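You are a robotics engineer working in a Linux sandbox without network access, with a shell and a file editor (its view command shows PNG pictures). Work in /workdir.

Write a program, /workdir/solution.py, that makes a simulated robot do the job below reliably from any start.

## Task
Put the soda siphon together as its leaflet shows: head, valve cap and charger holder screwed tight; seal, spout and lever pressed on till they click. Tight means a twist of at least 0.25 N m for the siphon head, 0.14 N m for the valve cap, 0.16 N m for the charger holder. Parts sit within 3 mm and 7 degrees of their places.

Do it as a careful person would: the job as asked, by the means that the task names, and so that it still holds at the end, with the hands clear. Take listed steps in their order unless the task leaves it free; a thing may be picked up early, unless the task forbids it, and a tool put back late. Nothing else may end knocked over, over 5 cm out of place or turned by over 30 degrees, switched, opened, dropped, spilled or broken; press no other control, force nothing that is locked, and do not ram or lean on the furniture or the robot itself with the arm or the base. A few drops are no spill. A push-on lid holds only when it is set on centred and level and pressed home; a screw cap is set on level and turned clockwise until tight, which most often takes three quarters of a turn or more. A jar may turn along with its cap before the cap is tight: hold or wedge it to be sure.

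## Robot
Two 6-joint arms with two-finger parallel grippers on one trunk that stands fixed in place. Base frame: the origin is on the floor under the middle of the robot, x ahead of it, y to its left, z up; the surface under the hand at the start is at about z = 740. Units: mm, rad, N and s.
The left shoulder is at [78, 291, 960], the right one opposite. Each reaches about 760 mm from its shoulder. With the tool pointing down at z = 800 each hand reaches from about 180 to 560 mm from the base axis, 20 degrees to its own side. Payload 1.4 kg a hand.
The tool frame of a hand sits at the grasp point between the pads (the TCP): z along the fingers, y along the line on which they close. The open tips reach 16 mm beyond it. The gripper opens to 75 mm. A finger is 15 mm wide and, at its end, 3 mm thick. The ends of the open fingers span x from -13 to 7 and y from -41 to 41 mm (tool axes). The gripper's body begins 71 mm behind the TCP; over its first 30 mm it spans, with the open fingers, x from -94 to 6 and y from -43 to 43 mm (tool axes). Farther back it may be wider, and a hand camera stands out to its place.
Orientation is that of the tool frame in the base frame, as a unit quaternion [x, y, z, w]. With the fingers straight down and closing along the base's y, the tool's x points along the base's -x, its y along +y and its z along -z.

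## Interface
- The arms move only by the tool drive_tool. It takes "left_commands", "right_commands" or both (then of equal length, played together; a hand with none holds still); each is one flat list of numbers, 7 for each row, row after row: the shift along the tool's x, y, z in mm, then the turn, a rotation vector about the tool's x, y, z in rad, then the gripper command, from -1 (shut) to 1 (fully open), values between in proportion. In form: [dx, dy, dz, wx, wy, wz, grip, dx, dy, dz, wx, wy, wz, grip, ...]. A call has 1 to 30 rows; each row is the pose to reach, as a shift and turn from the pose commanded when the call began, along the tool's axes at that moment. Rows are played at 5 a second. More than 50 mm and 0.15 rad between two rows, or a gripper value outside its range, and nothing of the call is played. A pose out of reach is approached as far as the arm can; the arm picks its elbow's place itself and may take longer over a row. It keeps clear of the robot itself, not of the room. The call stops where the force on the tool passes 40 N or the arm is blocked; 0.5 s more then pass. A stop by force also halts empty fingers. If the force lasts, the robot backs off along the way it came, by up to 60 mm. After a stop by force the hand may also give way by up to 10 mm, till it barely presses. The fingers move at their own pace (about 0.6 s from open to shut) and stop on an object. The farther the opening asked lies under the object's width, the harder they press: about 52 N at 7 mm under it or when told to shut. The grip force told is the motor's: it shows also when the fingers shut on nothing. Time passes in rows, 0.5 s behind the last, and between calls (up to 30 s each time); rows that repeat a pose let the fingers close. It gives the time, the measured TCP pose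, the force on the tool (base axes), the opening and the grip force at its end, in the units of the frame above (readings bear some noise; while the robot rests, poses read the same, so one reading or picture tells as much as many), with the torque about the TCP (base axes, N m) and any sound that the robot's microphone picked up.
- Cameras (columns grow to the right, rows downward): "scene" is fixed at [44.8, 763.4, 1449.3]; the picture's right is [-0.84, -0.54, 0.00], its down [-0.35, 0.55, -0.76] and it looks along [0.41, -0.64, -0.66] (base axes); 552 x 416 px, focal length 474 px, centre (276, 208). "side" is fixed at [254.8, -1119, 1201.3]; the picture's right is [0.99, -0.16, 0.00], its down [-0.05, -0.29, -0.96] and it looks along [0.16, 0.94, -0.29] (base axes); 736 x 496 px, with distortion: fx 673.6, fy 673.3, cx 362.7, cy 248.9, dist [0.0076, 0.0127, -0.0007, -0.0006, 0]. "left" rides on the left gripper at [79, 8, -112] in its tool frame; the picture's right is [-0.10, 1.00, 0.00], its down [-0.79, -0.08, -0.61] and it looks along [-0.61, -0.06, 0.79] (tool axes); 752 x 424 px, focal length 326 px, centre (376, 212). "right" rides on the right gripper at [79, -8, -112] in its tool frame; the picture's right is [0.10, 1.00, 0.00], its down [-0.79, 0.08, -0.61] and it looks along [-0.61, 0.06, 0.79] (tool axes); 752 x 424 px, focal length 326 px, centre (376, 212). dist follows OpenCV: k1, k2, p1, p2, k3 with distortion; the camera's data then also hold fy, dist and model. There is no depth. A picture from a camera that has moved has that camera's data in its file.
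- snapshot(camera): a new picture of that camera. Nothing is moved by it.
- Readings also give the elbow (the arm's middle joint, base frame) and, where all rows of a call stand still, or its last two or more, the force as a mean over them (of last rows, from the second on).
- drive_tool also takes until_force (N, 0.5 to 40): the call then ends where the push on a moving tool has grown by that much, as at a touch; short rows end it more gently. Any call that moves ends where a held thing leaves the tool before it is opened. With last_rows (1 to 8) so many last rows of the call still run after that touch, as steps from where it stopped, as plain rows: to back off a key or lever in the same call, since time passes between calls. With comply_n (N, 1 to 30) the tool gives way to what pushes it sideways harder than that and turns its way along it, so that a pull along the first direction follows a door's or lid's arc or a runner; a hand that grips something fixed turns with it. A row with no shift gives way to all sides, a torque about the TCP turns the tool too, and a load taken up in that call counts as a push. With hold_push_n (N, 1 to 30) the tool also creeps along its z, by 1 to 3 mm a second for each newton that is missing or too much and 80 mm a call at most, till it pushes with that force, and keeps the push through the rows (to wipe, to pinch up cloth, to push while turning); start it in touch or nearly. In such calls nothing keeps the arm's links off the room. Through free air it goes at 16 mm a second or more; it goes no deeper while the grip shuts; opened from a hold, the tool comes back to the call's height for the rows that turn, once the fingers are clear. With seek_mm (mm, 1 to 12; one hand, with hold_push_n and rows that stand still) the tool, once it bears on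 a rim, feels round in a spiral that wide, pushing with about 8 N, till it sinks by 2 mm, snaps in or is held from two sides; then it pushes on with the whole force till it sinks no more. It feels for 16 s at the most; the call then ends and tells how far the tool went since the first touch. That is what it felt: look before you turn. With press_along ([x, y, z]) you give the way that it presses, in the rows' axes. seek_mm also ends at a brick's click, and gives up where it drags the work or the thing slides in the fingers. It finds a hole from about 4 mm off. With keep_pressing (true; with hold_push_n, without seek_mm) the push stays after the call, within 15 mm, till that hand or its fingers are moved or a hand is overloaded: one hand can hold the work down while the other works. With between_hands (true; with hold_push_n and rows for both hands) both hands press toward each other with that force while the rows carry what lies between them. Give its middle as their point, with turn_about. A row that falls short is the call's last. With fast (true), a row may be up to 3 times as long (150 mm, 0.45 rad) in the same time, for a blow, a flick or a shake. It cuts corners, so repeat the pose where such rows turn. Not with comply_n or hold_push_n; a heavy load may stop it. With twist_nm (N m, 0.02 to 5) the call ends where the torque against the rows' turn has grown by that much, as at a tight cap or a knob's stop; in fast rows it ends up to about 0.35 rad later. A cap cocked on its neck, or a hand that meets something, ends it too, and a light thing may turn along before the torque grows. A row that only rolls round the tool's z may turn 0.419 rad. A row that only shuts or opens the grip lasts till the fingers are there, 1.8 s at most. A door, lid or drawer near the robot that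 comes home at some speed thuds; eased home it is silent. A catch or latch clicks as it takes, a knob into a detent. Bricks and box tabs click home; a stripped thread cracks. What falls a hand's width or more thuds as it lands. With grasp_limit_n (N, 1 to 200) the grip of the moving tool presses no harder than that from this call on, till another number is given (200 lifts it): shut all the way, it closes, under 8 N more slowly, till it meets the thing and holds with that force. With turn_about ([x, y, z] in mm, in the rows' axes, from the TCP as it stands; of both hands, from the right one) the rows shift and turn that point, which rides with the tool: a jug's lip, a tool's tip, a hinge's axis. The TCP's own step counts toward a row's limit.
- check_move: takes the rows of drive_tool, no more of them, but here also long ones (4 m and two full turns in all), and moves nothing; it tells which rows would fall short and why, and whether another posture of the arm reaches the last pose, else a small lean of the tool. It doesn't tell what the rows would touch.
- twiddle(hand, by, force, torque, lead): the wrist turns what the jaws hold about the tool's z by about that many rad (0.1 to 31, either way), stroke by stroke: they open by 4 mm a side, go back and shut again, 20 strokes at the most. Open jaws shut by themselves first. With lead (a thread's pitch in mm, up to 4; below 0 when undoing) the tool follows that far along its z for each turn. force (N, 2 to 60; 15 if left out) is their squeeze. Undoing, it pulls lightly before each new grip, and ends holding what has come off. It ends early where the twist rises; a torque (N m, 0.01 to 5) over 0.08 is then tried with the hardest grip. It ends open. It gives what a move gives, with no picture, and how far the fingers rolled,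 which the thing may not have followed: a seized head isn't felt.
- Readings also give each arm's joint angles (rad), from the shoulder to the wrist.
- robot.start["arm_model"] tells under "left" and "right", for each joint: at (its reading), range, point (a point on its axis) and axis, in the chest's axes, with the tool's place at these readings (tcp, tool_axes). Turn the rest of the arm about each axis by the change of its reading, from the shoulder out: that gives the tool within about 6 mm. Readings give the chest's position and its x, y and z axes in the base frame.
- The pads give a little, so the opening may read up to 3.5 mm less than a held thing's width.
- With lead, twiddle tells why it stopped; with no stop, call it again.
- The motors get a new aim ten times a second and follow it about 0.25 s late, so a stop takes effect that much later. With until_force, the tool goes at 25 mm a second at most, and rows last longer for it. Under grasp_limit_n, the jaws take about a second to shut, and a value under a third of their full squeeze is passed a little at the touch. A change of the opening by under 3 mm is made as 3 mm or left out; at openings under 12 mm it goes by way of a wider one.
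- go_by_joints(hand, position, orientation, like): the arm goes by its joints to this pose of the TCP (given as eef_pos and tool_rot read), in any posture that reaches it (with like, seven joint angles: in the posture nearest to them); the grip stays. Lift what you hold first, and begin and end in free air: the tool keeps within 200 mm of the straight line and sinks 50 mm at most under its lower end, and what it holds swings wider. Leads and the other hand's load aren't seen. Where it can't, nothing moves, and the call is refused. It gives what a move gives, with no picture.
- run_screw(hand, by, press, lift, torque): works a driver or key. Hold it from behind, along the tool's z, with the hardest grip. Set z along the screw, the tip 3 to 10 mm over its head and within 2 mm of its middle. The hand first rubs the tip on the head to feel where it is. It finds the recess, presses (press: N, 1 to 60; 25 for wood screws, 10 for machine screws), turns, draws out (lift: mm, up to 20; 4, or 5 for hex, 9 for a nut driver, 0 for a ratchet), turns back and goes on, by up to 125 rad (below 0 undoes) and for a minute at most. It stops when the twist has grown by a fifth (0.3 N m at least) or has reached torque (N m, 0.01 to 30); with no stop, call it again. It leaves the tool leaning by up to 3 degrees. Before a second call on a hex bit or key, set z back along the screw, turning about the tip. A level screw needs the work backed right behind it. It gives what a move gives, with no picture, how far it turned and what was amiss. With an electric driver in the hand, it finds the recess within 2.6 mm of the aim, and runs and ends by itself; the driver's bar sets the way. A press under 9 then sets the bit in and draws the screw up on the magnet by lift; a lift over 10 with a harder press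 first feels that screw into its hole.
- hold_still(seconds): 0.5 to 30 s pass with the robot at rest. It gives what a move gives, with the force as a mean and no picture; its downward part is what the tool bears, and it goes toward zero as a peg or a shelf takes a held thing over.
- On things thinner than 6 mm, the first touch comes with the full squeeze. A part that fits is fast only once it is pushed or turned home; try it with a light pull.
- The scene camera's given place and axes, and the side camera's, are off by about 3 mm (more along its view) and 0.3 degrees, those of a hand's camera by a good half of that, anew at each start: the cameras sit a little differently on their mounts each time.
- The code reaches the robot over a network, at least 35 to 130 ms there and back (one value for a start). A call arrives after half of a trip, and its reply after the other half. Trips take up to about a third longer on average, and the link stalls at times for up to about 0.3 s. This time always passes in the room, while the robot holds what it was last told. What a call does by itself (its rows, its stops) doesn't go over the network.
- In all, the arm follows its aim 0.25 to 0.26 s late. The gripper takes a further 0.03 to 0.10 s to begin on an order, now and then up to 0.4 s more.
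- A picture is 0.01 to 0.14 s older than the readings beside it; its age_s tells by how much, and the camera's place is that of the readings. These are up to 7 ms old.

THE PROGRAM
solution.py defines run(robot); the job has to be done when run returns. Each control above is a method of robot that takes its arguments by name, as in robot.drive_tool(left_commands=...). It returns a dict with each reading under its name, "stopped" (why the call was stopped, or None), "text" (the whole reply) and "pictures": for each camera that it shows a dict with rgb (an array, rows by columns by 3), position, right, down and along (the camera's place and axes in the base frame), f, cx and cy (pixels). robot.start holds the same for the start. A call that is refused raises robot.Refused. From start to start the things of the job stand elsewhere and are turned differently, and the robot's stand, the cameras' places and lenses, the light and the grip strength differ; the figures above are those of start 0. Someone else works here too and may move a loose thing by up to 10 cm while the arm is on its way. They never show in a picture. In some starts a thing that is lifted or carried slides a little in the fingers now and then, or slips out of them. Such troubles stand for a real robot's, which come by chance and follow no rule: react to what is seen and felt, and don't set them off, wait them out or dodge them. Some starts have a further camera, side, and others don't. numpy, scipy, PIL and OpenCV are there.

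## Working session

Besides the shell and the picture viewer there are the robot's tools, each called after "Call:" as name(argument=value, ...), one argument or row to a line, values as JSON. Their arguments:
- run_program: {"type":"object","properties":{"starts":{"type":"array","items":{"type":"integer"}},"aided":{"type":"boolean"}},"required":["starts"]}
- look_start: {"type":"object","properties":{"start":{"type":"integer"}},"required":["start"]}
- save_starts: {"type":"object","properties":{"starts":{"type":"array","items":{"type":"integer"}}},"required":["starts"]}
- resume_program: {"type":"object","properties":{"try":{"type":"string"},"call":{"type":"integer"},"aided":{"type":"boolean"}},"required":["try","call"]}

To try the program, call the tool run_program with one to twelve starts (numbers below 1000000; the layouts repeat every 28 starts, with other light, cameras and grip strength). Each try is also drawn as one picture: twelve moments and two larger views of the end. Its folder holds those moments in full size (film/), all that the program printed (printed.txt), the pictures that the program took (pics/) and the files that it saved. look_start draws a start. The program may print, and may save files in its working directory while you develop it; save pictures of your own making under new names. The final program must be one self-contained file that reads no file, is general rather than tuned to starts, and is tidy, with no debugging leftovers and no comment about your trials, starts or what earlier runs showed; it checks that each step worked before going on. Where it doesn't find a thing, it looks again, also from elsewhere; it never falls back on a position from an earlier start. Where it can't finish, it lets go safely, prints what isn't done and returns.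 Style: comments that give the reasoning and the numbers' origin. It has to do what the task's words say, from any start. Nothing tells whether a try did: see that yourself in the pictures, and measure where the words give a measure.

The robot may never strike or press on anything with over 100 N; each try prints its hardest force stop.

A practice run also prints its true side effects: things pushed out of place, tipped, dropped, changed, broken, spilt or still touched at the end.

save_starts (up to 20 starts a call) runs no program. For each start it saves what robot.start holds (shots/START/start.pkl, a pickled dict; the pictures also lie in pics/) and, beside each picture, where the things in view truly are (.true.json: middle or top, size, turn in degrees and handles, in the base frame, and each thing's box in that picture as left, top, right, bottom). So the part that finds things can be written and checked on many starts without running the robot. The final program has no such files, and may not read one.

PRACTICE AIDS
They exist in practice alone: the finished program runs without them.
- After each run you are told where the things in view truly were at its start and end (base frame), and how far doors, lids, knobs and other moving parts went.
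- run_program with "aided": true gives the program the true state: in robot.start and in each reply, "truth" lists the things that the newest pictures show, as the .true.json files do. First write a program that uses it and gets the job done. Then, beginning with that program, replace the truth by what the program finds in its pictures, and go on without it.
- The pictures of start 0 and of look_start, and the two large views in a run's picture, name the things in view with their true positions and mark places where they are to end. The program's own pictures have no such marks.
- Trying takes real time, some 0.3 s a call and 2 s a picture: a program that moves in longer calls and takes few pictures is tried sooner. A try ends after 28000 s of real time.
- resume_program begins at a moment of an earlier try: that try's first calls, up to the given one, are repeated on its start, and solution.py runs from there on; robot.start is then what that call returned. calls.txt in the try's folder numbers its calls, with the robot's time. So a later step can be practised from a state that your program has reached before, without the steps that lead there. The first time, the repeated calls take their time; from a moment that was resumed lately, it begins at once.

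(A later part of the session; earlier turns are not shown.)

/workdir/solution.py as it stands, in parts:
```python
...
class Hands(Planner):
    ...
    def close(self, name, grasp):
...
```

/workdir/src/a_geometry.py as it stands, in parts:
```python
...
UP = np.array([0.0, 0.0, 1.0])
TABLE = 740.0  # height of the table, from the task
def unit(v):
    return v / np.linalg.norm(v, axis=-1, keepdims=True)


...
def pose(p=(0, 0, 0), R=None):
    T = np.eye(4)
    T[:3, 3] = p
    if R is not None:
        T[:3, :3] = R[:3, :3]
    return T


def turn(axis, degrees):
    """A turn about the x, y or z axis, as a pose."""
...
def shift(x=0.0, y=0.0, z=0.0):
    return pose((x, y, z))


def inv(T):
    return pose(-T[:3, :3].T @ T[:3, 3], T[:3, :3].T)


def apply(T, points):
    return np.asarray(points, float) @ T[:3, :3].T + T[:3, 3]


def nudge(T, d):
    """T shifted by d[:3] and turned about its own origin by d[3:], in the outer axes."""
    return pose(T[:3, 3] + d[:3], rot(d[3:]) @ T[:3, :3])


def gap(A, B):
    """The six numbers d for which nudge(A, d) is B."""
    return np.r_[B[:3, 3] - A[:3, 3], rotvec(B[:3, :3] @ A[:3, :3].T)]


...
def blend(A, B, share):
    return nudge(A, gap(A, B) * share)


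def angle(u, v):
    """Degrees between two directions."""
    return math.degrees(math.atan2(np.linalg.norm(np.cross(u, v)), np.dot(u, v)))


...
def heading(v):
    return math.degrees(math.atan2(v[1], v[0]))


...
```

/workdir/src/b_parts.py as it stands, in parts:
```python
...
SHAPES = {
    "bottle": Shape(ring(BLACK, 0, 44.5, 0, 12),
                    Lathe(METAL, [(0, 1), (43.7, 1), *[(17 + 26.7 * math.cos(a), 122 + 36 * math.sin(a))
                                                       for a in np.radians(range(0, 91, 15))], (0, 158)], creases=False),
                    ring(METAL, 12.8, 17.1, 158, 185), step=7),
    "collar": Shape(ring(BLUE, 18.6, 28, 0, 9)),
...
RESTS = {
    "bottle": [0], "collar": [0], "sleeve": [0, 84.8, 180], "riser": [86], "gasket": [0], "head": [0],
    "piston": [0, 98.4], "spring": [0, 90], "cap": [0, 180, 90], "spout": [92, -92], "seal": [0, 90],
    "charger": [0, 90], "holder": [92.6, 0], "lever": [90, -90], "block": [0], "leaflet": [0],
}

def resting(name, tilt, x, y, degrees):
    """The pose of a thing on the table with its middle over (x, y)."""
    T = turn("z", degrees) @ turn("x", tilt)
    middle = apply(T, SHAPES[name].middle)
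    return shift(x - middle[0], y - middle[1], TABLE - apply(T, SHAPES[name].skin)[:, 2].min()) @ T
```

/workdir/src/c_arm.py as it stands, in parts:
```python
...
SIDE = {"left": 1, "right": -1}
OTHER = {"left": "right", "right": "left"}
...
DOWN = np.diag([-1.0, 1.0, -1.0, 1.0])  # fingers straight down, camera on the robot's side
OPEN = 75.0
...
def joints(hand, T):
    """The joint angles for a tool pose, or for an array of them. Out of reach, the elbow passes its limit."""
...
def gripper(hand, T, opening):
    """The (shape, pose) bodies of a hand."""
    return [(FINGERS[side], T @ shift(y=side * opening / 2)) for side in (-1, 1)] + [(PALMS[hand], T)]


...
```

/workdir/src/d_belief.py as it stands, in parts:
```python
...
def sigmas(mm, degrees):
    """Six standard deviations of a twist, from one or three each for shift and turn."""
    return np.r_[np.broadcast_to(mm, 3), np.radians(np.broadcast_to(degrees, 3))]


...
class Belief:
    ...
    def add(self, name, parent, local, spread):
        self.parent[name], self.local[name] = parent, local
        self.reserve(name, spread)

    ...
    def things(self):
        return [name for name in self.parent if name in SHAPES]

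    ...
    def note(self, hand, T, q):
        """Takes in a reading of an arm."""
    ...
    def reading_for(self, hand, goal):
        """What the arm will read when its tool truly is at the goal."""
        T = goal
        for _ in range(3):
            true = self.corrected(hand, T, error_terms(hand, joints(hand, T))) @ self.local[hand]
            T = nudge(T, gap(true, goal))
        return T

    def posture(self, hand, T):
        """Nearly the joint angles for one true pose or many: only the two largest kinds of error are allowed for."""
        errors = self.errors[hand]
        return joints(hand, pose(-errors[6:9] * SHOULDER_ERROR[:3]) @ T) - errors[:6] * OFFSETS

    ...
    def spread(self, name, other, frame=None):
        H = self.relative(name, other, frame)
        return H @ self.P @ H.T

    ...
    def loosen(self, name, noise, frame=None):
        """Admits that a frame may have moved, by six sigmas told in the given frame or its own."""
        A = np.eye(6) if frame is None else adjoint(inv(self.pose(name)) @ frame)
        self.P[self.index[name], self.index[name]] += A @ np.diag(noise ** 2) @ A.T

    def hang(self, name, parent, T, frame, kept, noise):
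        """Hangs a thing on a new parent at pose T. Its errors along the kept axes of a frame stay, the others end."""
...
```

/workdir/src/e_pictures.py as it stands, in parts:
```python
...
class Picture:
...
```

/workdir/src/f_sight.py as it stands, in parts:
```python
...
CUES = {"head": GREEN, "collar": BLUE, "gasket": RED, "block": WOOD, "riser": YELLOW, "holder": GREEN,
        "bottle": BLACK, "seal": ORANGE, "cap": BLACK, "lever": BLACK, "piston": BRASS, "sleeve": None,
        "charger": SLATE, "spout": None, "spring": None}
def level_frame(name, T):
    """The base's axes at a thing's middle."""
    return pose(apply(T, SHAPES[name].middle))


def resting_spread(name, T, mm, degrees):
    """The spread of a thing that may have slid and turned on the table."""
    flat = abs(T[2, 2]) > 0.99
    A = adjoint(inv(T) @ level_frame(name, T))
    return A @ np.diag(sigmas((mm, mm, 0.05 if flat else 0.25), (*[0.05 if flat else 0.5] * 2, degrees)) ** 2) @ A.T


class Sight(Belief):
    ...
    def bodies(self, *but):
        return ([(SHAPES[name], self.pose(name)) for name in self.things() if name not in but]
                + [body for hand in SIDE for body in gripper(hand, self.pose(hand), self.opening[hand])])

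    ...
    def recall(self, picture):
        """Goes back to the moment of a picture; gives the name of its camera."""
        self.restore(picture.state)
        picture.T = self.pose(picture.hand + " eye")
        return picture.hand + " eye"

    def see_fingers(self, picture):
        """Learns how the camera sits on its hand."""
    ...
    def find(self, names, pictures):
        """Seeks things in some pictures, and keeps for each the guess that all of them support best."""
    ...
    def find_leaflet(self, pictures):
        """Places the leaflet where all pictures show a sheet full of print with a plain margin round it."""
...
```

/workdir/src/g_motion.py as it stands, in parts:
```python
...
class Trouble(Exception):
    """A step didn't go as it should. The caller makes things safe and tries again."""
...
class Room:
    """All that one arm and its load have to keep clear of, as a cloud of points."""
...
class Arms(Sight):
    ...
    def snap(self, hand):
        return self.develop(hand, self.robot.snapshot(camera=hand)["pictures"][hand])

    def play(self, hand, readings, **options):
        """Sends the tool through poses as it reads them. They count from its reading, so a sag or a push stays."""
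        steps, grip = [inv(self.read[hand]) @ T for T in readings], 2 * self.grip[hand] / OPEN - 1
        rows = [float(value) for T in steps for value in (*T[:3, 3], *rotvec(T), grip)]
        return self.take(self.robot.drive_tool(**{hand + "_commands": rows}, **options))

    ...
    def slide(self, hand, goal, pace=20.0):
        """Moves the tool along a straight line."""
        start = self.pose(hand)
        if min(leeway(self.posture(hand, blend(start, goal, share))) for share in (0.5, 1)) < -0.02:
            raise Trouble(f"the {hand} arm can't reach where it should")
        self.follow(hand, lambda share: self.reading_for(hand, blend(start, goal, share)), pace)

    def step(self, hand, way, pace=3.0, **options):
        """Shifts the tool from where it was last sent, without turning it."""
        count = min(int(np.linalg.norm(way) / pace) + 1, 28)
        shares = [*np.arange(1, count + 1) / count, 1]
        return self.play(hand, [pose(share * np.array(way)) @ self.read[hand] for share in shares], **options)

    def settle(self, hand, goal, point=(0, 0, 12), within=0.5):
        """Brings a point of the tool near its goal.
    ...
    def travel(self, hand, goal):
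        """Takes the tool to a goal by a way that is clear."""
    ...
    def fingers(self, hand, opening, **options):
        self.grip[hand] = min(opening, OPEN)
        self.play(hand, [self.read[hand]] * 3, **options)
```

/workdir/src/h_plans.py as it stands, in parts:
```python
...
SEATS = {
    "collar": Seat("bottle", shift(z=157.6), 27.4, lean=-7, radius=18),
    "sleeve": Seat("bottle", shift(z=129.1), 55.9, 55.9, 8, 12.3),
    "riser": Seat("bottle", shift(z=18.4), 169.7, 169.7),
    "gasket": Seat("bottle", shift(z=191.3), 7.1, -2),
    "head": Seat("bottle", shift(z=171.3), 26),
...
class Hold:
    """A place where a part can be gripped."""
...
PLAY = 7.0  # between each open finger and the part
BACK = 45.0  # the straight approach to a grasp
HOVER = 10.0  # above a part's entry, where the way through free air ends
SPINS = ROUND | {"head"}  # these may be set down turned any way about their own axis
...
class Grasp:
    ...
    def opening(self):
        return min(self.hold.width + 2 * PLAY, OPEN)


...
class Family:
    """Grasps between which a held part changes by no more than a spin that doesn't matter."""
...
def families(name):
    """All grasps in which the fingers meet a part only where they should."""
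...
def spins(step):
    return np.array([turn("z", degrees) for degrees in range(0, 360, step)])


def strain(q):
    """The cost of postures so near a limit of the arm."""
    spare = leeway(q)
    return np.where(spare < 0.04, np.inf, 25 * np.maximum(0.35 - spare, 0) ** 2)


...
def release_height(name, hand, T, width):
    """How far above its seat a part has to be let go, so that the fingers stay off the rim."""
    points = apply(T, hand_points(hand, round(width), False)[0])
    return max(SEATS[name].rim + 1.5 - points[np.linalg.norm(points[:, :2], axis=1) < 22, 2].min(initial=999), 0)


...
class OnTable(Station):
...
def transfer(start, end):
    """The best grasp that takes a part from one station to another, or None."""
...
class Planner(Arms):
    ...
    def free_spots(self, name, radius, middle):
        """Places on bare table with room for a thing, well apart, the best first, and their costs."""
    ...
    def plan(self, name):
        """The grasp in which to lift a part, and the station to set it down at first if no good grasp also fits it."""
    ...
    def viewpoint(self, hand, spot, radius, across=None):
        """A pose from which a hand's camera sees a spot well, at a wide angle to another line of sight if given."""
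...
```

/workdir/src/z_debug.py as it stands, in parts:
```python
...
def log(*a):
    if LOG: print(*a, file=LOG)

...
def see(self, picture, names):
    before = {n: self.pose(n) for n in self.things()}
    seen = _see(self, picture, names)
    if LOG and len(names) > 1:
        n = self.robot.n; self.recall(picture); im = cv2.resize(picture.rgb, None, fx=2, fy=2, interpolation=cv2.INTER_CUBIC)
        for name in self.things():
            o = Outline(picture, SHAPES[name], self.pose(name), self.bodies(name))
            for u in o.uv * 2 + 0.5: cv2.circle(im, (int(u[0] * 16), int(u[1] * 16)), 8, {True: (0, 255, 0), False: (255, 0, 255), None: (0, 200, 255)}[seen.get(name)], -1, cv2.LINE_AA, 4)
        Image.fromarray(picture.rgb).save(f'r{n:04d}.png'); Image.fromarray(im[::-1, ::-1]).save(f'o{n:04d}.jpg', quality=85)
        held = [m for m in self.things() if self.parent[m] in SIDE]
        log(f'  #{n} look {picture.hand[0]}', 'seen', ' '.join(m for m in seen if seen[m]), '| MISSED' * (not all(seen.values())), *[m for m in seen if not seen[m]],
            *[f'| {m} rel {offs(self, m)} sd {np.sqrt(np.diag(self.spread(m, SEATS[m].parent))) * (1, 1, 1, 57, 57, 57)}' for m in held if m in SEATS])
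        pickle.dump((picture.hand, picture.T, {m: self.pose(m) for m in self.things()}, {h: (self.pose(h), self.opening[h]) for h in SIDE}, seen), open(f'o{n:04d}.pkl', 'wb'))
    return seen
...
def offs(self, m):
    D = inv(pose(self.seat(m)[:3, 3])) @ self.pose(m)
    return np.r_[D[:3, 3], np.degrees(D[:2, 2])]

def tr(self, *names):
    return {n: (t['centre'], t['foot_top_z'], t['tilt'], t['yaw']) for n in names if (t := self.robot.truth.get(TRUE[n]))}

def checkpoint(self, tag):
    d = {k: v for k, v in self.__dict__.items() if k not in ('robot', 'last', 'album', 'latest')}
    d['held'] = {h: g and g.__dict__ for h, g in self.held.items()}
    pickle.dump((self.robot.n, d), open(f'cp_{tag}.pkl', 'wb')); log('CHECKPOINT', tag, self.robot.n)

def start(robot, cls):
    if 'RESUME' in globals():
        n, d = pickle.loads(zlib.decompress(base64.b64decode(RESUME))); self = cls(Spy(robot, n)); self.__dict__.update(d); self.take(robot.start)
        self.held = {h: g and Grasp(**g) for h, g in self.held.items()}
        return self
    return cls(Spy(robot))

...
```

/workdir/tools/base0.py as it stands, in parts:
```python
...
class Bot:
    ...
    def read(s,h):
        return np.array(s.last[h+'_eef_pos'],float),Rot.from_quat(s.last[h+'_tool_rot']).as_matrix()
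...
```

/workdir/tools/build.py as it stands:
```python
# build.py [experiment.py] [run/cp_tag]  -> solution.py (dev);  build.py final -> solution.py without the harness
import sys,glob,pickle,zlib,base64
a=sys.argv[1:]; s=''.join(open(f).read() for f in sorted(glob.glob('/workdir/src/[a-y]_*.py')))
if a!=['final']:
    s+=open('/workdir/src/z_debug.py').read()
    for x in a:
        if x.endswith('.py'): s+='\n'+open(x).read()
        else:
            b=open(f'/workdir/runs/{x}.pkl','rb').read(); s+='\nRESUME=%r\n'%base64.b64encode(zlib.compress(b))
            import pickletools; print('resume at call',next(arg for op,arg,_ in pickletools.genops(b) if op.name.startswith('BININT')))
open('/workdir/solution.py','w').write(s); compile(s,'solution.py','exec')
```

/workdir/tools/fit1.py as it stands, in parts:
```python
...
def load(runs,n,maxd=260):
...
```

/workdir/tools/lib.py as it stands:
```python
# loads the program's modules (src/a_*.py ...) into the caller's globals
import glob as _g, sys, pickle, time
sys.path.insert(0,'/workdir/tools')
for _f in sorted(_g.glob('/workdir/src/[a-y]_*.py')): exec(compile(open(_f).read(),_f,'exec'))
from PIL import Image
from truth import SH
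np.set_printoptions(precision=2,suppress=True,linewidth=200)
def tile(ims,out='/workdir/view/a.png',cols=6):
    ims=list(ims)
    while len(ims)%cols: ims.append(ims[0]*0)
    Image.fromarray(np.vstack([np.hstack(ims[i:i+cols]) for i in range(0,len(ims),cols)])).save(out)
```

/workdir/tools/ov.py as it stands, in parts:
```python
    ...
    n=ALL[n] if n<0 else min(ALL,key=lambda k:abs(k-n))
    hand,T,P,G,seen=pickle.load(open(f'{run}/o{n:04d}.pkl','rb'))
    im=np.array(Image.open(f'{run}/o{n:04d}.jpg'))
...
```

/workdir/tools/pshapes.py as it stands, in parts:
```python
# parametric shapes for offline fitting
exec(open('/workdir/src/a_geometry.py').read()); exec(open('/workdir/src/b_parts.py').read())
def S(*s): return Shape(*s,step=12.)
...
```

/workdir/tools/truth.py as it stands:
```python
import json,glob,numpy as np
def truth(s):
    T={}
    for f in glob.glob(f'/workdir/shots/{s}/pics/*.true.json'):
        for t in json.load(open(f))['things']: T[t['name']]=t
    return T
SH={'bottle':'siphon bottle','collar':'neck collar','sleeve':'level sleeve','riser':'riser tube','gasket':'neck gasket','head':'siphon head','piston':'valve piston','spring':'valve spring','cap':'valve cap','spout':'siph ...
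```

```bash
cd /workdir && export OPENBLAS_NUM_THREADS=1 && cat > src/i_skills.py <<'E'


# ---------------------------------------------------------------------------
# Looking, picking up and setting down
# ---------------------------------------------------------------------------

def aimed(hand, x, y, z, yaw, lean):
    """A tool pose of the left hand, or its mirror image for the right one."""
    return shift(x, SIDE[hand] * y, z) @ turn("z", SIDE[hand] * yaw) @ turn("y", -lean) @ DOWN


# These five views of each hand cover the table in reach, and their turns show the wrist's errors.
SURVEY = [(290, 190, 1010, 0, -2), (380, 220, 1030, 0, 14), (470, 220, 1050, 0, 30), (400, 90, 1000, 80, 0),
          (430, 330, 1000, -80, 0)]
PARKED = (300, 430, 1030, 30, 14)
SQUEEZE = {"bottle": 200, "gasket": 10, "seal": 10, "spring": 10}  # N; rubber and the spring would give


class Hands(Planner):
    def __init__(self, robot):
        super().__init__(robot)
        self.album = []  # pictures of the whole table
        self.held = dict.fromkeys(SIDE)  # the Hold that each hand grips

    def look(self, *hands):
        """Takes pictures and learns from all in them. Tells which things were seen in place and which missed."""
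        seen = {}
        for hand in hands:
            for name, there in self.see(self.snap(hand), self.things()).items():
                seen[name] = there or seen.get(name, False)
        return seen

    def park(self, hand):
        goal = aimed(hand, *PARKED)
        if np.linalg.norm(gap(self.pose(hand), goal)[:3]) > 30:
            self.travel(hand, goal)

    def survey(self, names):
        self.album = []
        for hand in SIDE:
            self.park(hand)
        for hand in SIDE:
            for view in SURVEY:
                self.travel(hand, aimed(hand, *view))
                self.album.append(self.snap(hand))
                self.see_fingers(self.album[-1])
            self.park(hand)
        self.find(names, self.album)
        for picture in self.album:
            picture.bodies = [(SHAPES[name], self.pose(name)) for name in self.things()]
            picture.bodies += [body for hand, (T, _, opening) in picture.state.items() for body in gripper(hand, T, opening)]

    def begin(self):
        for hand in SIDE:
            x, y, z = self.read[hand][:3, 3]
            if z < 985:
                self.slide(hand, pose((min(x, 400), y, 990), self.read[hand]))
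        self.survey(CUES)
        self.find_leaflet(self.album)
        self.floor = TABLE

    def pick(self, name, grasp):
        hand = grasp.hand
        self.park(OTHER[hand])
        self.grip[hand] = OPEN
        self.travel(hand, self.pose(name) @ grasp.T @ shift(z=-BACK))
        for back, doubt in ((BACK, 5), (18, 2)):
            self.slide(hand, self.pose(name) @ grasp.T @ shift(z=-back))
            self.loosen(name, sigmas((doubt, doubt, 0), (0, 0, doubt)), level_frame(name, self.pose(name)))
            if not self.look(hand).get(name):
                raise Trouble(f"the {name} isn't where it was")
            self.grip[hand] = grasp.opening
        goal = self.pose(name) @ grasp.T
        self.slide(hand, goal, 8)
        self.settle(hand, goal, within=0.7)
        self.squeeze(name, hand, grasp.hold.width, SQUEEZE.get(name, 30))
        # The pads centre the part between them and set its sides along them.
        pads = pose(apply(self.pose(name), grasp.hold.frame[:3, 3]), self.pose(hand))
        off = apply(inv(self.pose(hand)), pads[:3, 3])[1]
        self.hang(name, hand, pose(-off * pads[:3, 1]) @ self.pose(name), pads, (1, 0, 1, 1, 1, 1),
                  sigmas((0.5, 0.2, 0.5), (0.5, 1.5, 0.5)))
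        self.held[hand] = grasp.hold
        self.slide(hand, shift(z=25) @ self.pose(hand), 8)
        self.look(hand)

    def squeeze(self, name, hand, width, force):
        self.fingers(hand, 0, grasp_limit_n=force)
        # The pads give by up to 3.5 mm.
        if not -5 < self.opening[hand] - width < 3:
            raise Trouble(f"the fingers shut to {self.opening[hand]:.1f} mm on the {name}")

    def unsettle(self, name, share=1.0):
        """Admits that a held part may have slid between the pads, or swung about the line on which they close."""
        hand = self.parent[name]
        pads = pose(apply(self.pose(name), self.held[hand].frame[:3, 3]), self.pose(hand))
        self.loosen(name, share * sigmas((1, 0.1, 1), (0.3, 2, 0.3)), pads)

    def aim(self, kind, name, T):
        """The pose, spun as suits the arm, in which to leave a held part at a station."""
        hand, grasp = self.parent[name], inv(self.local[name])
        family = Family(self.held[hand], 0, spins(10 if name in SPINS else 360) @ grasp)
        _, best = kind(self, {hand: Room(self, hand, OTHER[hand])}, name, T, [family]).best(hand, 0)
        if best is None:
            raise Trouble(f"the {name} can't be placed as it is held")
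        return T @ best @ inv(grasp)

    def let_go(self, name, parent, T, spread, play):
        hand = self.parent[name]
        self.fingers(hand, self.held[hand].width + 2 * play)
        self.hang(name, parent, T, T, np.zeros(6), np.zeros(6))
        self.P[self.index[name], self.index[name]] = spread
        self.held[hand] = None

    def set_down(self, name, T):
        """Puts a held thing on the table."""
        hand, T = self.parent[name], self.aim(OnTable, name, T)
        self.travel(hand, shift(z=25) @ T @ inv(self.local[name]))
        self.unsettle(name)
        self.look(hand)
        self.slide(hand, shift(z=4) @ T @ inv(self.local[name]), 8)
        self.step(hand, (0, 0, TABLE - 1 - apply(self.pose(name), SHAPES[name].skin)[:, 2].min()), 1.5)
        T = pose(gap(T, self.pose(name))[:3] * (1, 1, 0)) @ T
        self.let_go(name, None, T, resting_spread(name, T, 4, 4), PLAY)
        self.slide(hand, self.pose(hand) @ shift(z=-BACK))
        self.look(hand)

    def move_bottle(self):
        """Stands the bottle where both arms can work on it, and it is in the way of as little as may be."""
        rooms, kinds = self.rooms(), families("bottle")
        here = OnTable(self, rooms, "bottle", self.pose("bottle"), kinds)
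        for spot, _ in itertools.islice(self.free_spots("bottle", 45, WORKPLACE), 4):
            if np.linalg.norm(spot - here.T[:2, 3]) < 25:
                return
            there = OnTable(self, rooms, "bottle", shift(*spot, TABLE), kinds)
            if grasp := transfer(here, there):
                self.pick("bottle", grasp)
                return self.set_down("bottle", there.T)


# ---------------------------------------------------------------------------
# Fitting the parts
# ---------------------------------------------------------------------------

WORKPLACE = (320, 0)


class Fitter(Hands):
    def fetch(self, name):
        """Takes a part in hand so that it can be fitted, by way of the table if need be."""
        for _ in range(3):
            grasp, stop = self.plan(name)
            if grasp is None:
                raise Trouble(f"there is no way to take the {name}")
            self.pick(name, grasp)
            if stop is None:
                return grasp.hand
            self.set_down(name, stop.T)
        raise Trouble(f"the {name} doesn't come to lie as it should")

    def tool_for(self, name, height, aside=(0, 0, 0), tip=(0, 0, 0), spun=None):
        """The tool's pose that has the held part above its seat, tipped about its lower end by a rotation vector."""
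        seat = self.seat(name)
        if name in SPINS:
            seat = seat @ turn("z", heading((inv(seat) @ (self.pose(name) if spun is None else spun))[:3, 0]))
        return nudge(seat @ shift(z=height), np.r_[aside, tip]) @ inv(self.local[name])

    def height(self, name):
        """How far a part is above its seat."""
        return (inv(self.seat(name)) @ self.pose(name))[2, 3]

    def line_up(self, name, *where, within=0.5):
        self.settle(self.parent[name], self.tool_for(name, *where), self.local[name][:3, 3], within)

    def watch(self, hand, spot):
        """Brings the other hand's camera to see a spot from the side."""
        other = OTHER[hand]
        view = self.viewpoint(other, spot, 12, spot - self.pose(hand + " eye")[:3, 3])
        if view is not None:
            self.grip[other] = OPEN
            self.travel(other, view)

    def carry(self, name):
        """Takes a held part to just above its entry, with the other hand watching."""
        hand, entry, T = self.parent[name], SEATS[name].entry, self.aim(OnSeat, name, self.seat(name))
        self.travel(hand, self.tool_for(name, entry + HOVER + 3, spun=T))
        self.watch(hand, apply(T, (0, 0, entry + 3)))

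    def sight(self, name, doubt):
        """Looks with both cameras at a held part and its seat, which may both have moved a little."""
        hand = self.parent[name]
        self.unsettle(name, doubt)
        self.loosen("bottle", doubt * sigmas((0.7, 0.7, 0), (0, 0, 1)))
        return self.look(hand, OTHER[hand])

    def tipping(self, name, turn_of):
        """Which way to slide a tipped part into its seat: along the pads' line, where it can't swing in them."""
        hand, seat = self.parent[name], SEATS[name]
        ways = [sign * unit(self.pose(hand)[:3, 1] * (1, 1, 0)) for sign in (1, -1)]
        ways = [(way, math.radians(seat.lean) * np.cross(UP, way)) for way in ways]
        costs = [strain(self.posture(hand, self.tool_for(name, seat.entry + HOVER, tip=tip))) for _, tip in ways]
        return ways[np.argsort(costs)[turn_of % 2 * np.isfinite(costs).all()]]

    def enter(self, name, attempt=0, error=(0, 0, 0)):
        """Gets a held part started in its seat; tells whether it went in.

        Each move lands some 0.5 mm off, as much as the play of the close fits. So such a part is tipped till one
        edge dips in, slid on till that edge meets the wall and centres it, and then set upright.
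        """
        hand, seat = self.parent[name], SEATS[name]
        way, tip = self.tipping(name, attempt)
        dip, short = seat.radius * np.linalg.norm(tip), (1 + seat.radius / 12) * way * bool(seat.lean)
        self.slide(hand, self.tool_for(name, seat.entry + HOVER, -short, tip), 6)
        self.sight(name, 1.5)
        self.slide(hand, self.tool_for(name, seat.entry + dip + 4, -short, tip), 4)
        self.sight(name, 0.2)
        marks = [(seat.entry + dip + 1.5, -short, tip), (seat.entry + 0.2, -short, tip), (seat.entry - 1.8, short, tip),
                 (seat.entry - 3.5, 0.7 * short, 0 * tip), (seat.entry - 6, 0 * short, 0 * tip)]
        marks = [(h, aside + error, t) for h, aside, t in marks]
        self.line_up(name, *marks[0])
        readings = [self.reading_for(hand, self.tool_for(name, *mark)) for mark in marks]
        # What is left of the first pose's miss is chance, or sag that stays: the moves count from where the arm is.
        start = self.read[hand] @ inv(readings[0])
        self.play(hand, [start @ blend(a, b, share) for a, b, count in zip(readings, readings[1:], (3, 6, 7, 3))
                         for share in np.arange(1, count + 1) / count] + [start @ readings[-1]])
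        return self.height(name) < seat.entry - 3.5
E
python - <<'E'
def sub(f,a,b,n=1):
    s=open(f).read(); assert a in s,(f,a); open(f,'w').write(s.replace(a,b) if n==0 else s.replace(a,b,n))
sub('src/b_parts.py','''

def resting(''','''
# The rests in which a part may be set down on its way: it stays put, and can be taken up again.
SETTLED = {name: RESTS[name] if name in ("spout", "lever") else RESTS[name][:1] for name in RESTS} | {
    "sleeve": [0, 84.8], "charger": [90], "holder": [92.6, 0], "cap": [0, 90], "piston": [0, 98.4]}


def resting(''')
sub('src/f_sight.py','''        return ([(SHAPES[name], self.pose(name)) for name in self.things() if name not in but]
                + [body for hand in SIDE for body in gripper(hand, self.pose(hand), self.opening[hand])])''','''        return ([(SHAPES[name], self.pose(name)) for name in self.things() if name not in but]
                + [body for hand in SIDE if hand not in but for body in gripper(hand, self.pose(hand), self.opening[hand])])''')
z='src/z_debug.py'
sub(z,"""    before = {n: self.pose(n) for n in self.things()}
""","""    before = {n: (self.pose(n), self.spread(n, self.recall(picture))) for n in self.things()}; T0 = picture.T
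""")
sub(z,"for h in SIDE}, seen), open","for h in SIDE}, seen, T0, before, np.median(self.whites[picture.hand], axis=0)), open")
sub(z,"""    d['held'] = {h: g and g.__dict__ for h, g in self.held.items()}
""","""    d['held'] = {h: g and g.__dict__ for h, g in self.held.items()}
    d['album'] = [(p.hand, p.state, np.packbits(p.pale[::2, ::2]), [(n, T) for s, T in p.bodies for n in SHAPES if SHAPES[n] is s]) for p in self.album]
""")
sub(z,"""        self.held = {h: g and Grasp(**g) for h, g in self.held.items()}
""","""        self.held = {h: g and Hold(**g) for h, g in self.held.items()}
        album, self.album = self.album, []
        for hand, state, pale, bodies in album:
            p = Picture(dict(rgb=np.zeros((424, 752, 3), np.uint8), f=326.2, cx=376, cy=212), pose()); p.hand, p.state = hand, state
            p.pale = np.unpackbits(pale).reshape(212, 376).repeat(2, 0).repeat(2, 1) > 0; self.album.append(p)
            p.bodies = [(SHAPES[n], T) for n, T in bodies] + [b for h, (T, _, o) in state.items() for b in gripper(h, T, o)]
""")
sub('tools/ov.py',"hand,T,P,G,seen=pickle.load(open(f'{run}/o{n:04d}.pkl','rb'))","hand,T,P,G,seen=pickle.load(open(f'{run}/o{n:04d}.pkl','rb'))[:5]")
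E
cat > tools/fake.py <<'E'
# a kinematic stand-in for planning tests: perfect arms, things where the truth says
exec(open('/workdir/tools/lib.py').read())
from truth import truth
def world(s,cls=None):
    class F(cls or Fitter):
        def is_table(self,spot,r): return True
    self=F.__new__(F); Sight.__init__(self); self.grip=dict.fromkeys(SIDE,OPEN); self.floor=TABLE; self.held=dict.fromkeys(SIDE); self.album=[]
    for h in SIDE: T=aimed(h,*PARKED); self.note(h,T,joints(h,T))
    t=truth(s)
    for m in list(SH)+['block','leaflet']:
        tt=t.get(SH.get(m,{'block':'draining block'}.get(m,m)))
        if not tt: continue
        x,y=tt['centre'][:2]; a=tt['yaw']; tilt=RESTS[m][0]
        if m=='leaflet': self.add(m,None,shift(x,y,TABLE)@turn('z',a+90)@shift(x=-67),np.zeros((6,6))); continue
        if m=='spout': tilt,a=-92,a+177
        if m=='lever': tilt=-90
        if m in('sleeve','charger') and tt['tilt']>45: tilt=RESTS[m][1]
        self.add(m,None,resting(m,tilt,x,y,a),np.zeros((6,6)))
    return self
E
cat > tools/t_plan.py <<'E'
exec(open('/workdir/tools/fake.py').read())
ORDER=list(SEATS)
for s in map(int,sys.argv[1:]):
    w=world(s); t0=time.time(); out=[]
    spot=next(w.free_spots('bottle',45,WORKPLACE))[0]; r=w.rooms(); k=families('bottle')
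    g=transfer(OnTable(w,r,'bottle',w.pose('bottle'),k),OnTable(w,r,'bottle',shift(*spot,TABLE),k)); out.append(f'{spot} {g and round(g.cost,1)}')
    w.local['bottle']=shift(*spot,TABLE)
    for m in ORDER:
        if m not in w.parent: out.append(m+' ?'); w.add(m,SEATS[m].parent,SEATS[m].T,np.zeros((6,6))); continue
        txt=m[:3]; t1=time.time()
        for i in range(3):
            g,stop=w.plan(m); txt+=f' {g.hand[0]}{g.cost:.1f}/{angle(g.T[:3,2],-UP):.0f}' if g else ' NONE'
            if stop is None: break
            w.local[m]=stop.T; txt+='>'
        out.append(txt+(f' ({time.time()-t1:.0f}s)' if time.time()-t1>8 else '')); w.add(m,SEATS[m].parent,SEATS[m].T@(turn('z',-90) if m=='head' else pose()),np.zeros((6,6)))
    print(s,' | '.join(out),round(time.time()-t0),flush=True)
E
timeout 550 python tools/t_plan.py 0 1 2 3
```

```text
0 [250  20] 0.8 | col l2.4/0 | sle l2.2/70 | ris l2.4/120> l2.6/70 | gas l3.7/0 | hea r1.6/20 | pis r2.6/20 | spr l4.2/30 | cap r2.1/20 | spo NONE | sea NONE | cha l0.9/20 | hol l1.7/90 | lev r0.8/90> r0.8/90> r0.8/90> 14
1 [320   0] 1.7 | col NONE | sle r2.3/20 | ris l2.7/70 | gas l4.5/0 | hea r1.6/20 | pis r2.7/20 | spr r4.5/40 | cap r2.1/20 | spo NONE | sea NONE | cha r0.9/20 | hol r1.6/130> l1.2/90 | lev r0.8/90> l4.4/90 10
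2 [320  50] 0.8 | col l2.5/20 | sle l2.3/20 | ris l4.2/130> l2.4/80 | gas l4.1/0 | hea r2.2/50 | pis l2.8/30 | spr l4.1/20 | cap r2.2/20 | spo NONE | sea NONE | cha l1.0/20 | hol r2.8/90 | lev l5.0/70 11
3 [270 -40] 1.5 | col l2.4/10 | sle l2.3/20 | ris l2.4/80 | gas NONE | hea l1.6/20 | pis l3.2/50 | spr l4.5/30 | cap r2.1/20 | spo NONE | sea NONE | cha r0.9/20 | hol r5.0/130> l1.1/90 | lev r1.6/100> l4.2/90 12
```

```bash
cd /workdir && export OPENBLAS_NUM_THREADS=1 && cat >> src/i_skills.py <<'E'

    def sink(self, name, height):
        """Lowers a started part, in short steps so that a jam builds up little force; tells whether it got there."""
        while (now := self.height(name)) > height + 1.5:
            goal = max(now - 12, height)
            self.slide(self.parent[name], self.tool_for(name, goal), 4)
            if self.height(name) > (now + goal) / 2:
                return False
        return True

    def start(self, name):
        for attempt in range(6):
            if self.enter(name, attempt):
                return
        raise Trouble(f"the {name} doesn't go in")

    def release(self, name):
        hand = self.parent[name]
        self.let_go(name, SEATS[name].parent, self.tool_for(name, 0) @ self.local[name], np.diag(sigmas(1, 1) ** 2), 3)
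        self.slide(hand, self.pose(hand) @ shift(z=-35))
        return self.look(hand, OTHER[hand])
E
cat > tools/e1.py <<'E'
@brief
def run(robot):
    self=start(robot,Fitter); t0=time.time()
    if 'RESUME' not in globals():
        self.begin(); print('found',len(self.things()),round(time.time()-t0)); checkpoint(self,'begin')
        self.move_bottle(); print('bottle',self.pose('bottle')[:3,3],tr(self,'bottle')['bottle'][0],round(time.time()-t0))
    for name in ('collar','sleeve','riser','gasket','head'):
        checkpoint(self,name)
        h=self.fetch(name); self.carry(name); checkpoint(self,name+'_gate')
        if name=='head': break
        low=release_height(name,h,inv(self.local[name]),self.held[h].width)
        for a in range(5):
            ok=self.enter(name,a); log('ENTER',name,ok,offs(self,name))
            if ok: break
        ok=ok and self.sink(name,low+.5); s=self.sight(name,1); o=offs(self,name)
        if not ok: print(name,'stuck',o); return
        s=self.release(name); print(name,'tries',a+1,'low',round(low,1),o.round(1),'end',s.get(name),offs(self,name).round(1),tr(self,name)[name][1:3],round(time.time()-t0))
E
python tools/build.py tools/e1.py
```

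```text
(no output)
```

Call:
run_program(
  starts=[2805,2806,2813,2802],
  aided=true,
)

```text
start 2805: the program ran to its end; ended at 407 s after 213 calls; force stops 0; side effects: none; picture: runs/017_start2805/film.png
truly, at the start (base frame, mm): siphon bottle middle [497.0, 18.0, 832.0], turned -52.0 degrees; neck collar middle [287.0, -110.0, 744.0], turned -72.0 degrees; level sleeve middle [522.0, 326.0, 769.0], turned 156.0 degrees; riser tube middle [277.0, 89.0, 750.0], turned 174.0 degrees; neck gasket middle [445.0, 253.0, 743.0], turned 34.0 degrees; valve piston middle [598.0, -449.0, 758.0], turned -7.0 degrees; valve spring middle [519.0, -445.0, 746.0], turned -22.0 degrees; gas charger middle [331.0, 226.0, 772.0], turned 172.0 degrees; siphon head middle [621.0, -276.0, 771.0], turned 83.0 degrees; valve cap middle [361.0, -357.0, 747.0], turned -2.0 degrees; inlet seal middle [352.0, -35.0, 745.0], turned -65.0 degrees; charger holder middle [438.0, -355.0, 756.0], turned 125.0 degrees; siphon spout middle [371.0, -265.0, 747.0], turned -71.0 degrees; siphon lever middle [288.0, -244.0, 749.0], turned 108.0 degrees; draining block middle [522.0, 221.0, 759.0], turned -96.0 degrees; walnut fudge bar middle [426.0, 560.0, 748.0], turned 4.0 degrees
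truly, at the end (base frame, mm): siphon bottle middle [385.0, 72.0, 832.0], turned -45.0 degrees; neck collar middle [385.0, 71.0, 902.0], turned -123.0 degrees; level sleeve middle [386.0, 72.0, 898.0], turned -155.0 degrees; riser tube middle [385.0, 72.0, 846.0], turned 102.0 degrees; neck gasket middle [386.0, 71.0, 935.0], turned -147.0 degrees; valve piston middle [598.0, -449.0, 758.0], turned -7.0 degrees; valve spring middle [519.0, -445.0, 746.0], turned -22.0 degrees; gas charger middle [331.0, 226.0, 772.0], turned 172.0 degrees; siphon head middle [621.0, -276.0, 771.0], turned 83.0 degrees; valve cap middle [361.0, -357.0, 747.0], turned -2.0 degrees; inlet seal middle [352.0, -35.0, 745.0], turned -65.0 degrees; charger holder middle [438.0, -355.0, 756.0], turned 125.0 degrees; siphon spout middle [371.0, -265.0, 747.0], turned -71.0 degrees; siphon lever middle [288.0, -244.0, 749.0], turned 108.0 degrees; walnut fudge bar middle [426.0, 560.0, 748.0], turned 4.0 degrees; leaflet middle [715.0, 62.0, 873.0], turned -80.0 degrees
truly, parts that move: brown mailer right inner wall turns from 90 (shut) to 0 (open) degrees: 0 at the start, 0 to 0 on the way, 0 at the end
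found 16 117
bottle [384.49  69.69 740.01] [385.0, 72.0, 832.0] 164
collar tries 1 low 0 [-0.4 -0.6  0.4  0.3 -0.2] end True [-0.5 -0.6  0.4  0.5 -0. ] ([898.0, 907.0], 0) 228
sleeve tries 1 low 11.7 [-0.7  1.2 12.   0.3 -0.1] end True [ 0.   0.6 -0.   0.  -0.1] ([869.0, 928.0], 0) 305
riser tries 1 low 15.9 [-0.   1.3 19.5 -0.  -0.8] end True [ 0.2 -0.2 -0.2 -0.1  0.2] ([756.0, 935.0], 0) 411
gasket tries 1 low 0 [ 0.1 -0.6  0.8 -0.5  1.2] end True [ 0.2 -0.5  0.7 -0.8  0.7] ([932.0, 939.0], 1) 510
EXC Trouble("the head isn't where it was") ['run:1802', 'run:1815', 'fetch:1640', 'pick:1557']

start 2806: the program ran to its end; ended at 254 s after 123 calls; force stops 0; side effects: sf collar is still touched; picture: runs/017_start2806/film.png
truly, at the start (base frame, mm): siphon bottle middle [680.0, 222.0, 832.0], turned 76.0 degrees; neck collar middle [365.0, 308.0, 744.0], turned 157.0 degrees; level sleeve middle [476.0, 94.0, 769.0], turned -118.0 degrees; riser tube middle [480.0, 321.0, 750.0], turned 162.0 degrees; neck gasket middle [603.0, 373.0, 743.0], turned 35.0 degrees; valve piston middle [416.0, 115.0, 758.0], turned 71.0 degrees; valve spring middle [404.0, -38.0, 746.0], turned -11.0 degrees; gas charger middle [520.0, -50.0, 772.0], turned -9.0 degrees; siphon head middle [617.0, -202.0, 771.0], turned 107.0 degrees; valve cap middle [339.0, 20.0, 747.0], turned -1.0 degrees; inlet seal middle [647.0, 72.0, 745.0], turned 137.0 degrees; charger holder middle [525.0, -323.0, 756.0], turned 167.0 degrees; siphon spout middle [472.0, -126.0, 747.0], turned -100.0 degrees; siphon lever middle [402.0, -257.0, 749.0], turned 68.0 degrees; draining block middle [576.0, 240.0, 759.0], turned -90.0 degrees
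truly, at the end (base frame, mm): siphon bottle middle [325.0, -127.0, 833.0], turned -32.0 degrees; neck collar middle [327.0, -146.0, 929.0], turned 152.0 degrees; level sleeve middle [476.0, 94.0, 769.0], turned -118.0 degrees; riser tube middle [480.0, 321.0, 750.0], turned 162.0 degrees; neck gasket middle [603.0, 373.0, 743.0], turned 35.0 degrees; valve piston middle [416.0, 115.0, 758.0], turned 71.0 degrees; valve spring middle [404.0, -38.0, 746.0], turned -11.0 degrees; gas charger middle [520.0, -50.0, 772.0], turned -9.0 degrees; siphon head middle [617.0, -202.0, 771.0], turned 107.0 degrees; valve cap middle [339.0, 20.0, 747.0], turned -1.0 degrees; inlet seal middle [647.0, 72.0, 745.0], turned 137.0 degrees; charger holder middle [525.0, -323.0, 756.0], turned 167.0 degrees; siphon spout middle [472.0, -126.0, 747.0], turned -100.0 degrees; siphon lever middle [402.0, -257.0, 749.0], turned 68.0 degrees
found 16 121
bottle [ 327.36 -124.72  740.  ] [324.0, -126.0, 832.0] 181
collar stuck [  4.83 -17.61  27.7    1.99  -5.79]

start 2813: the program ran to its end; ended at 385 s after 195 calls; force stops 0; side effects: none; picture: runs/017_start2813/film.png
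truly, at the start (base frame, mm): siphon bottle middle [512.0, -115.0, 832.0], turned -107.0 degrees; neck collar middle [464.0, 234.0, 744.0], turned 60.0 degrees; level sleeve middle [307.0, 373.0, 769.0], turned -75.0 degrees; riser tube middle [581.0, 161.0, 750.0], turned 3.0 degrees; neck gasket middle [382.0, 479.0, 743.0], turned -8.0 degrees; valve piston middle [363.0, -3.0, 758.0], turned 90.0 degrees; valve spring middle [386.0, -136.0, 746.0], turned -150.0 degrees; gas charger middle [380.0, 350.0, 772.0], turned -60.0 degrees; siphon head middle [265.0, 173.0, 771.0], turned -176.0 degrees; valve cap middle [355.0, -59.0, 747.0], turned 54.0 degrees; inlet seal middle [372.0, -220.0, 745.0], turned -72.0 degrees; charger holder middle [469.0, 143.0, 756.0], turned 107.0 degrees; siphon spout middle [226.0, 62.0, 747.0], turned -106.0 degrees; siphon lever middle [246.0, -66.0, 749.0], turned 100.0 degrees; draining block middle [476.0, 390.0, 759.0], turned -90.0 degrees
truly, at the end (base frame, mm): siphon bottle middle [349.0, 90.0, 832.0], turned -81.0 degrees; neck collar middle [348.0, 90.0, 902.0], turned -125.0 degrees; level sleeve middle [349.0, 90.0, 898.0], turned -28.0 degrees; riser tube middle [349.0, 91.0, 846.0], turned 7.0 degrees; neck gasket middle [439.0, 523.0, 743.0], turned -7.0 degrees; valve piston middle [363.0, -3.0, 758.0], turned 90.0 degrees; valve spring middle [386.0, -136.0, 746.0], turned -150.0 degrees; gas charger middle [380.0, 350.0, 772.0], turned -60.0 degrees; siphon head middle [265.0, 173.0, 771.0], turned -176.0 degrees; valve cap middle [355.0, -59.0, 747.0], turned 54.0 degrees; inlet seal middle [372.0, -220.0, 745.0], turned -72.0 degrees; charger holder middle [469.0, 143.0, 756.0], turned 107.0 degrees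; siphon spout middle [226.0, 62.0, 747.0], turned -106.0 degrees; siphon lever middle [246.0, -66.0, 749.0], turned 100.0 degrees; draining block middle [476.0, 390.0, 759.0], turned -90.0 degrees; walnut fudge bar middle [376.0, 760.0, 748.0], turned 4.0 degrees
found 16 130
bottle [350.03  90.32 740.01] [349.0, 90.0, 832.0] 180
collar tries 2 low 0 [-0.6 -0.   0.6  0.2  0.2] end True [-0.7 -0.   0.4  0.1 -0.2] ([898.0, 907.0], 0) 303
sleeve tries 1 low 9.3 [-0.7  0.7  9.5  0.3 -0.2] end True [ 0.2  0.4 -0.   0.  -0.1] ([869.0, 928.0], 0) 389
riser tries 1 low 5.8 [ 7.1 -2.   8.5 -1.6  0.4] end True [-0.8  0.6 -0.  -0.1 -0.2] ([756.0, 935.0], 0) 497
EXC Trouble("the gasket isn't where it was") ['run:1802', 'run:1815', 'fetch:1640', 'pick:1557']

start 2802: the program ran to its end; ended at 507 s after 268 calls; force stops 0; side effects: sf head is still touched; picture: runs/017_start2802/film.png
truly, at the start (base frame, mm): siphon bottle middle [377.0, 214.0, 832.0], turned 6.0 degrees; neck collar middle [549.0, 60.0, 744.0], turned 171.0 degrees; level sleeve middle [498.0, 459.0, 769.0], turned 82.0 degrees; riser tube middle [658.0, 155.0, 750.0], turned 10.0 degrees; neck gasket middle [564.0, 167.0, 743.0], turned 59.0 degrees; valve piston middle [442.0, 118.0, 758.0], turned 33.0 degrees; valve spring middle [468.0, 207.0, 746.0], turned 140.0 degrees; gas charger middle [533.0, 218.0, 772.0], turned -16.0 degrees; siphon head middle [673.0, -82.0, 771.0], turned 172.0 degrees; valve cap middle [323.0, -225.0, 747.0], turned -36.0 degrees; inlet seal middle [611.0, -172.0, 745.0], turned -133.0 degrees; charger holder middle [550.0, -123.0, 756.0], turned 167.0 degrees; siphon spout middle [460.0, 48.0, 747.0], turned -93.0 degrees; siphon lever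 middle [333.0, -91.0, 749.0], turned 85.0 degrees
truly, at the end (base frame, mm): siphon bottle middle [340.0, 50.0, 832.0], turned 5.0 degrees; neck collar middle [341.0, 50.0, 902.0], turned 172.0 degrees; level sleeve middle [340.0, 51.0, 898.0], turned -29.0 degrees; riser tube middle [341.0, 51.0, 846.0], turned 75.0 degrees; neck gasket middle [341.0, 51.0, 935.0], turned 20.0 degrees; valve piston middle [442.0, 118.0, 758.0], turned 33.0 degrees; valve spring middle [468.0, 207.0, 746.0], turned 140.0 degrees; gas charger middle [533.0, 218.0, 772.0], turned -16.0 degrees; siphon head middle [329.0, 49.0, 981.0], turned 152.0 degrees; valve cap middle [323.0, -225.0, 747.0], turned -36.0 degrees; inlet seal middle [611.0, -172.0, 745.0], turned -133.0 degrees; charger holder middle [550.0, -123.0, 756.0], turned 167.0 degrees; siphon lever middle [333.0, -91.0, 749.0], turned 85.0 degrees; draining block middle [576.0, 390.0, 759.0], turned -90.0 degrees
found 16 106
bottle [332.44  49.94 740.01] [340.0, 50.0, 832.0] 151
collar tries 2 low 0 [0.2 0.1 0.7 0.4 0. ] end True [ 0.3  0.   0.7  0.2 -0. ] ([898.0, 907.0], 0) 249
sleeve tries 2 low 10.5 [ 0.8  0.3 11.8 -0.  -0.4] end True [ 0.2 -0.1  0.  -0.   0.2] ([869.0, 928.0], 0) 358
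riser tries 1 low 6.6 [-0.9 -0.6  5.5  0.2 -0.3] end True [ 0.  -0.3  0.9  0.1 -0. ] ([756.0, 935.0], 0) 503
gasket tries 1 low 0 [0.6 0.5 0.6 0.4 0. ] end True [ 0.6  0.6  0.8  0.6 -0.6] ([932.0, 938.0], 1) 579
```

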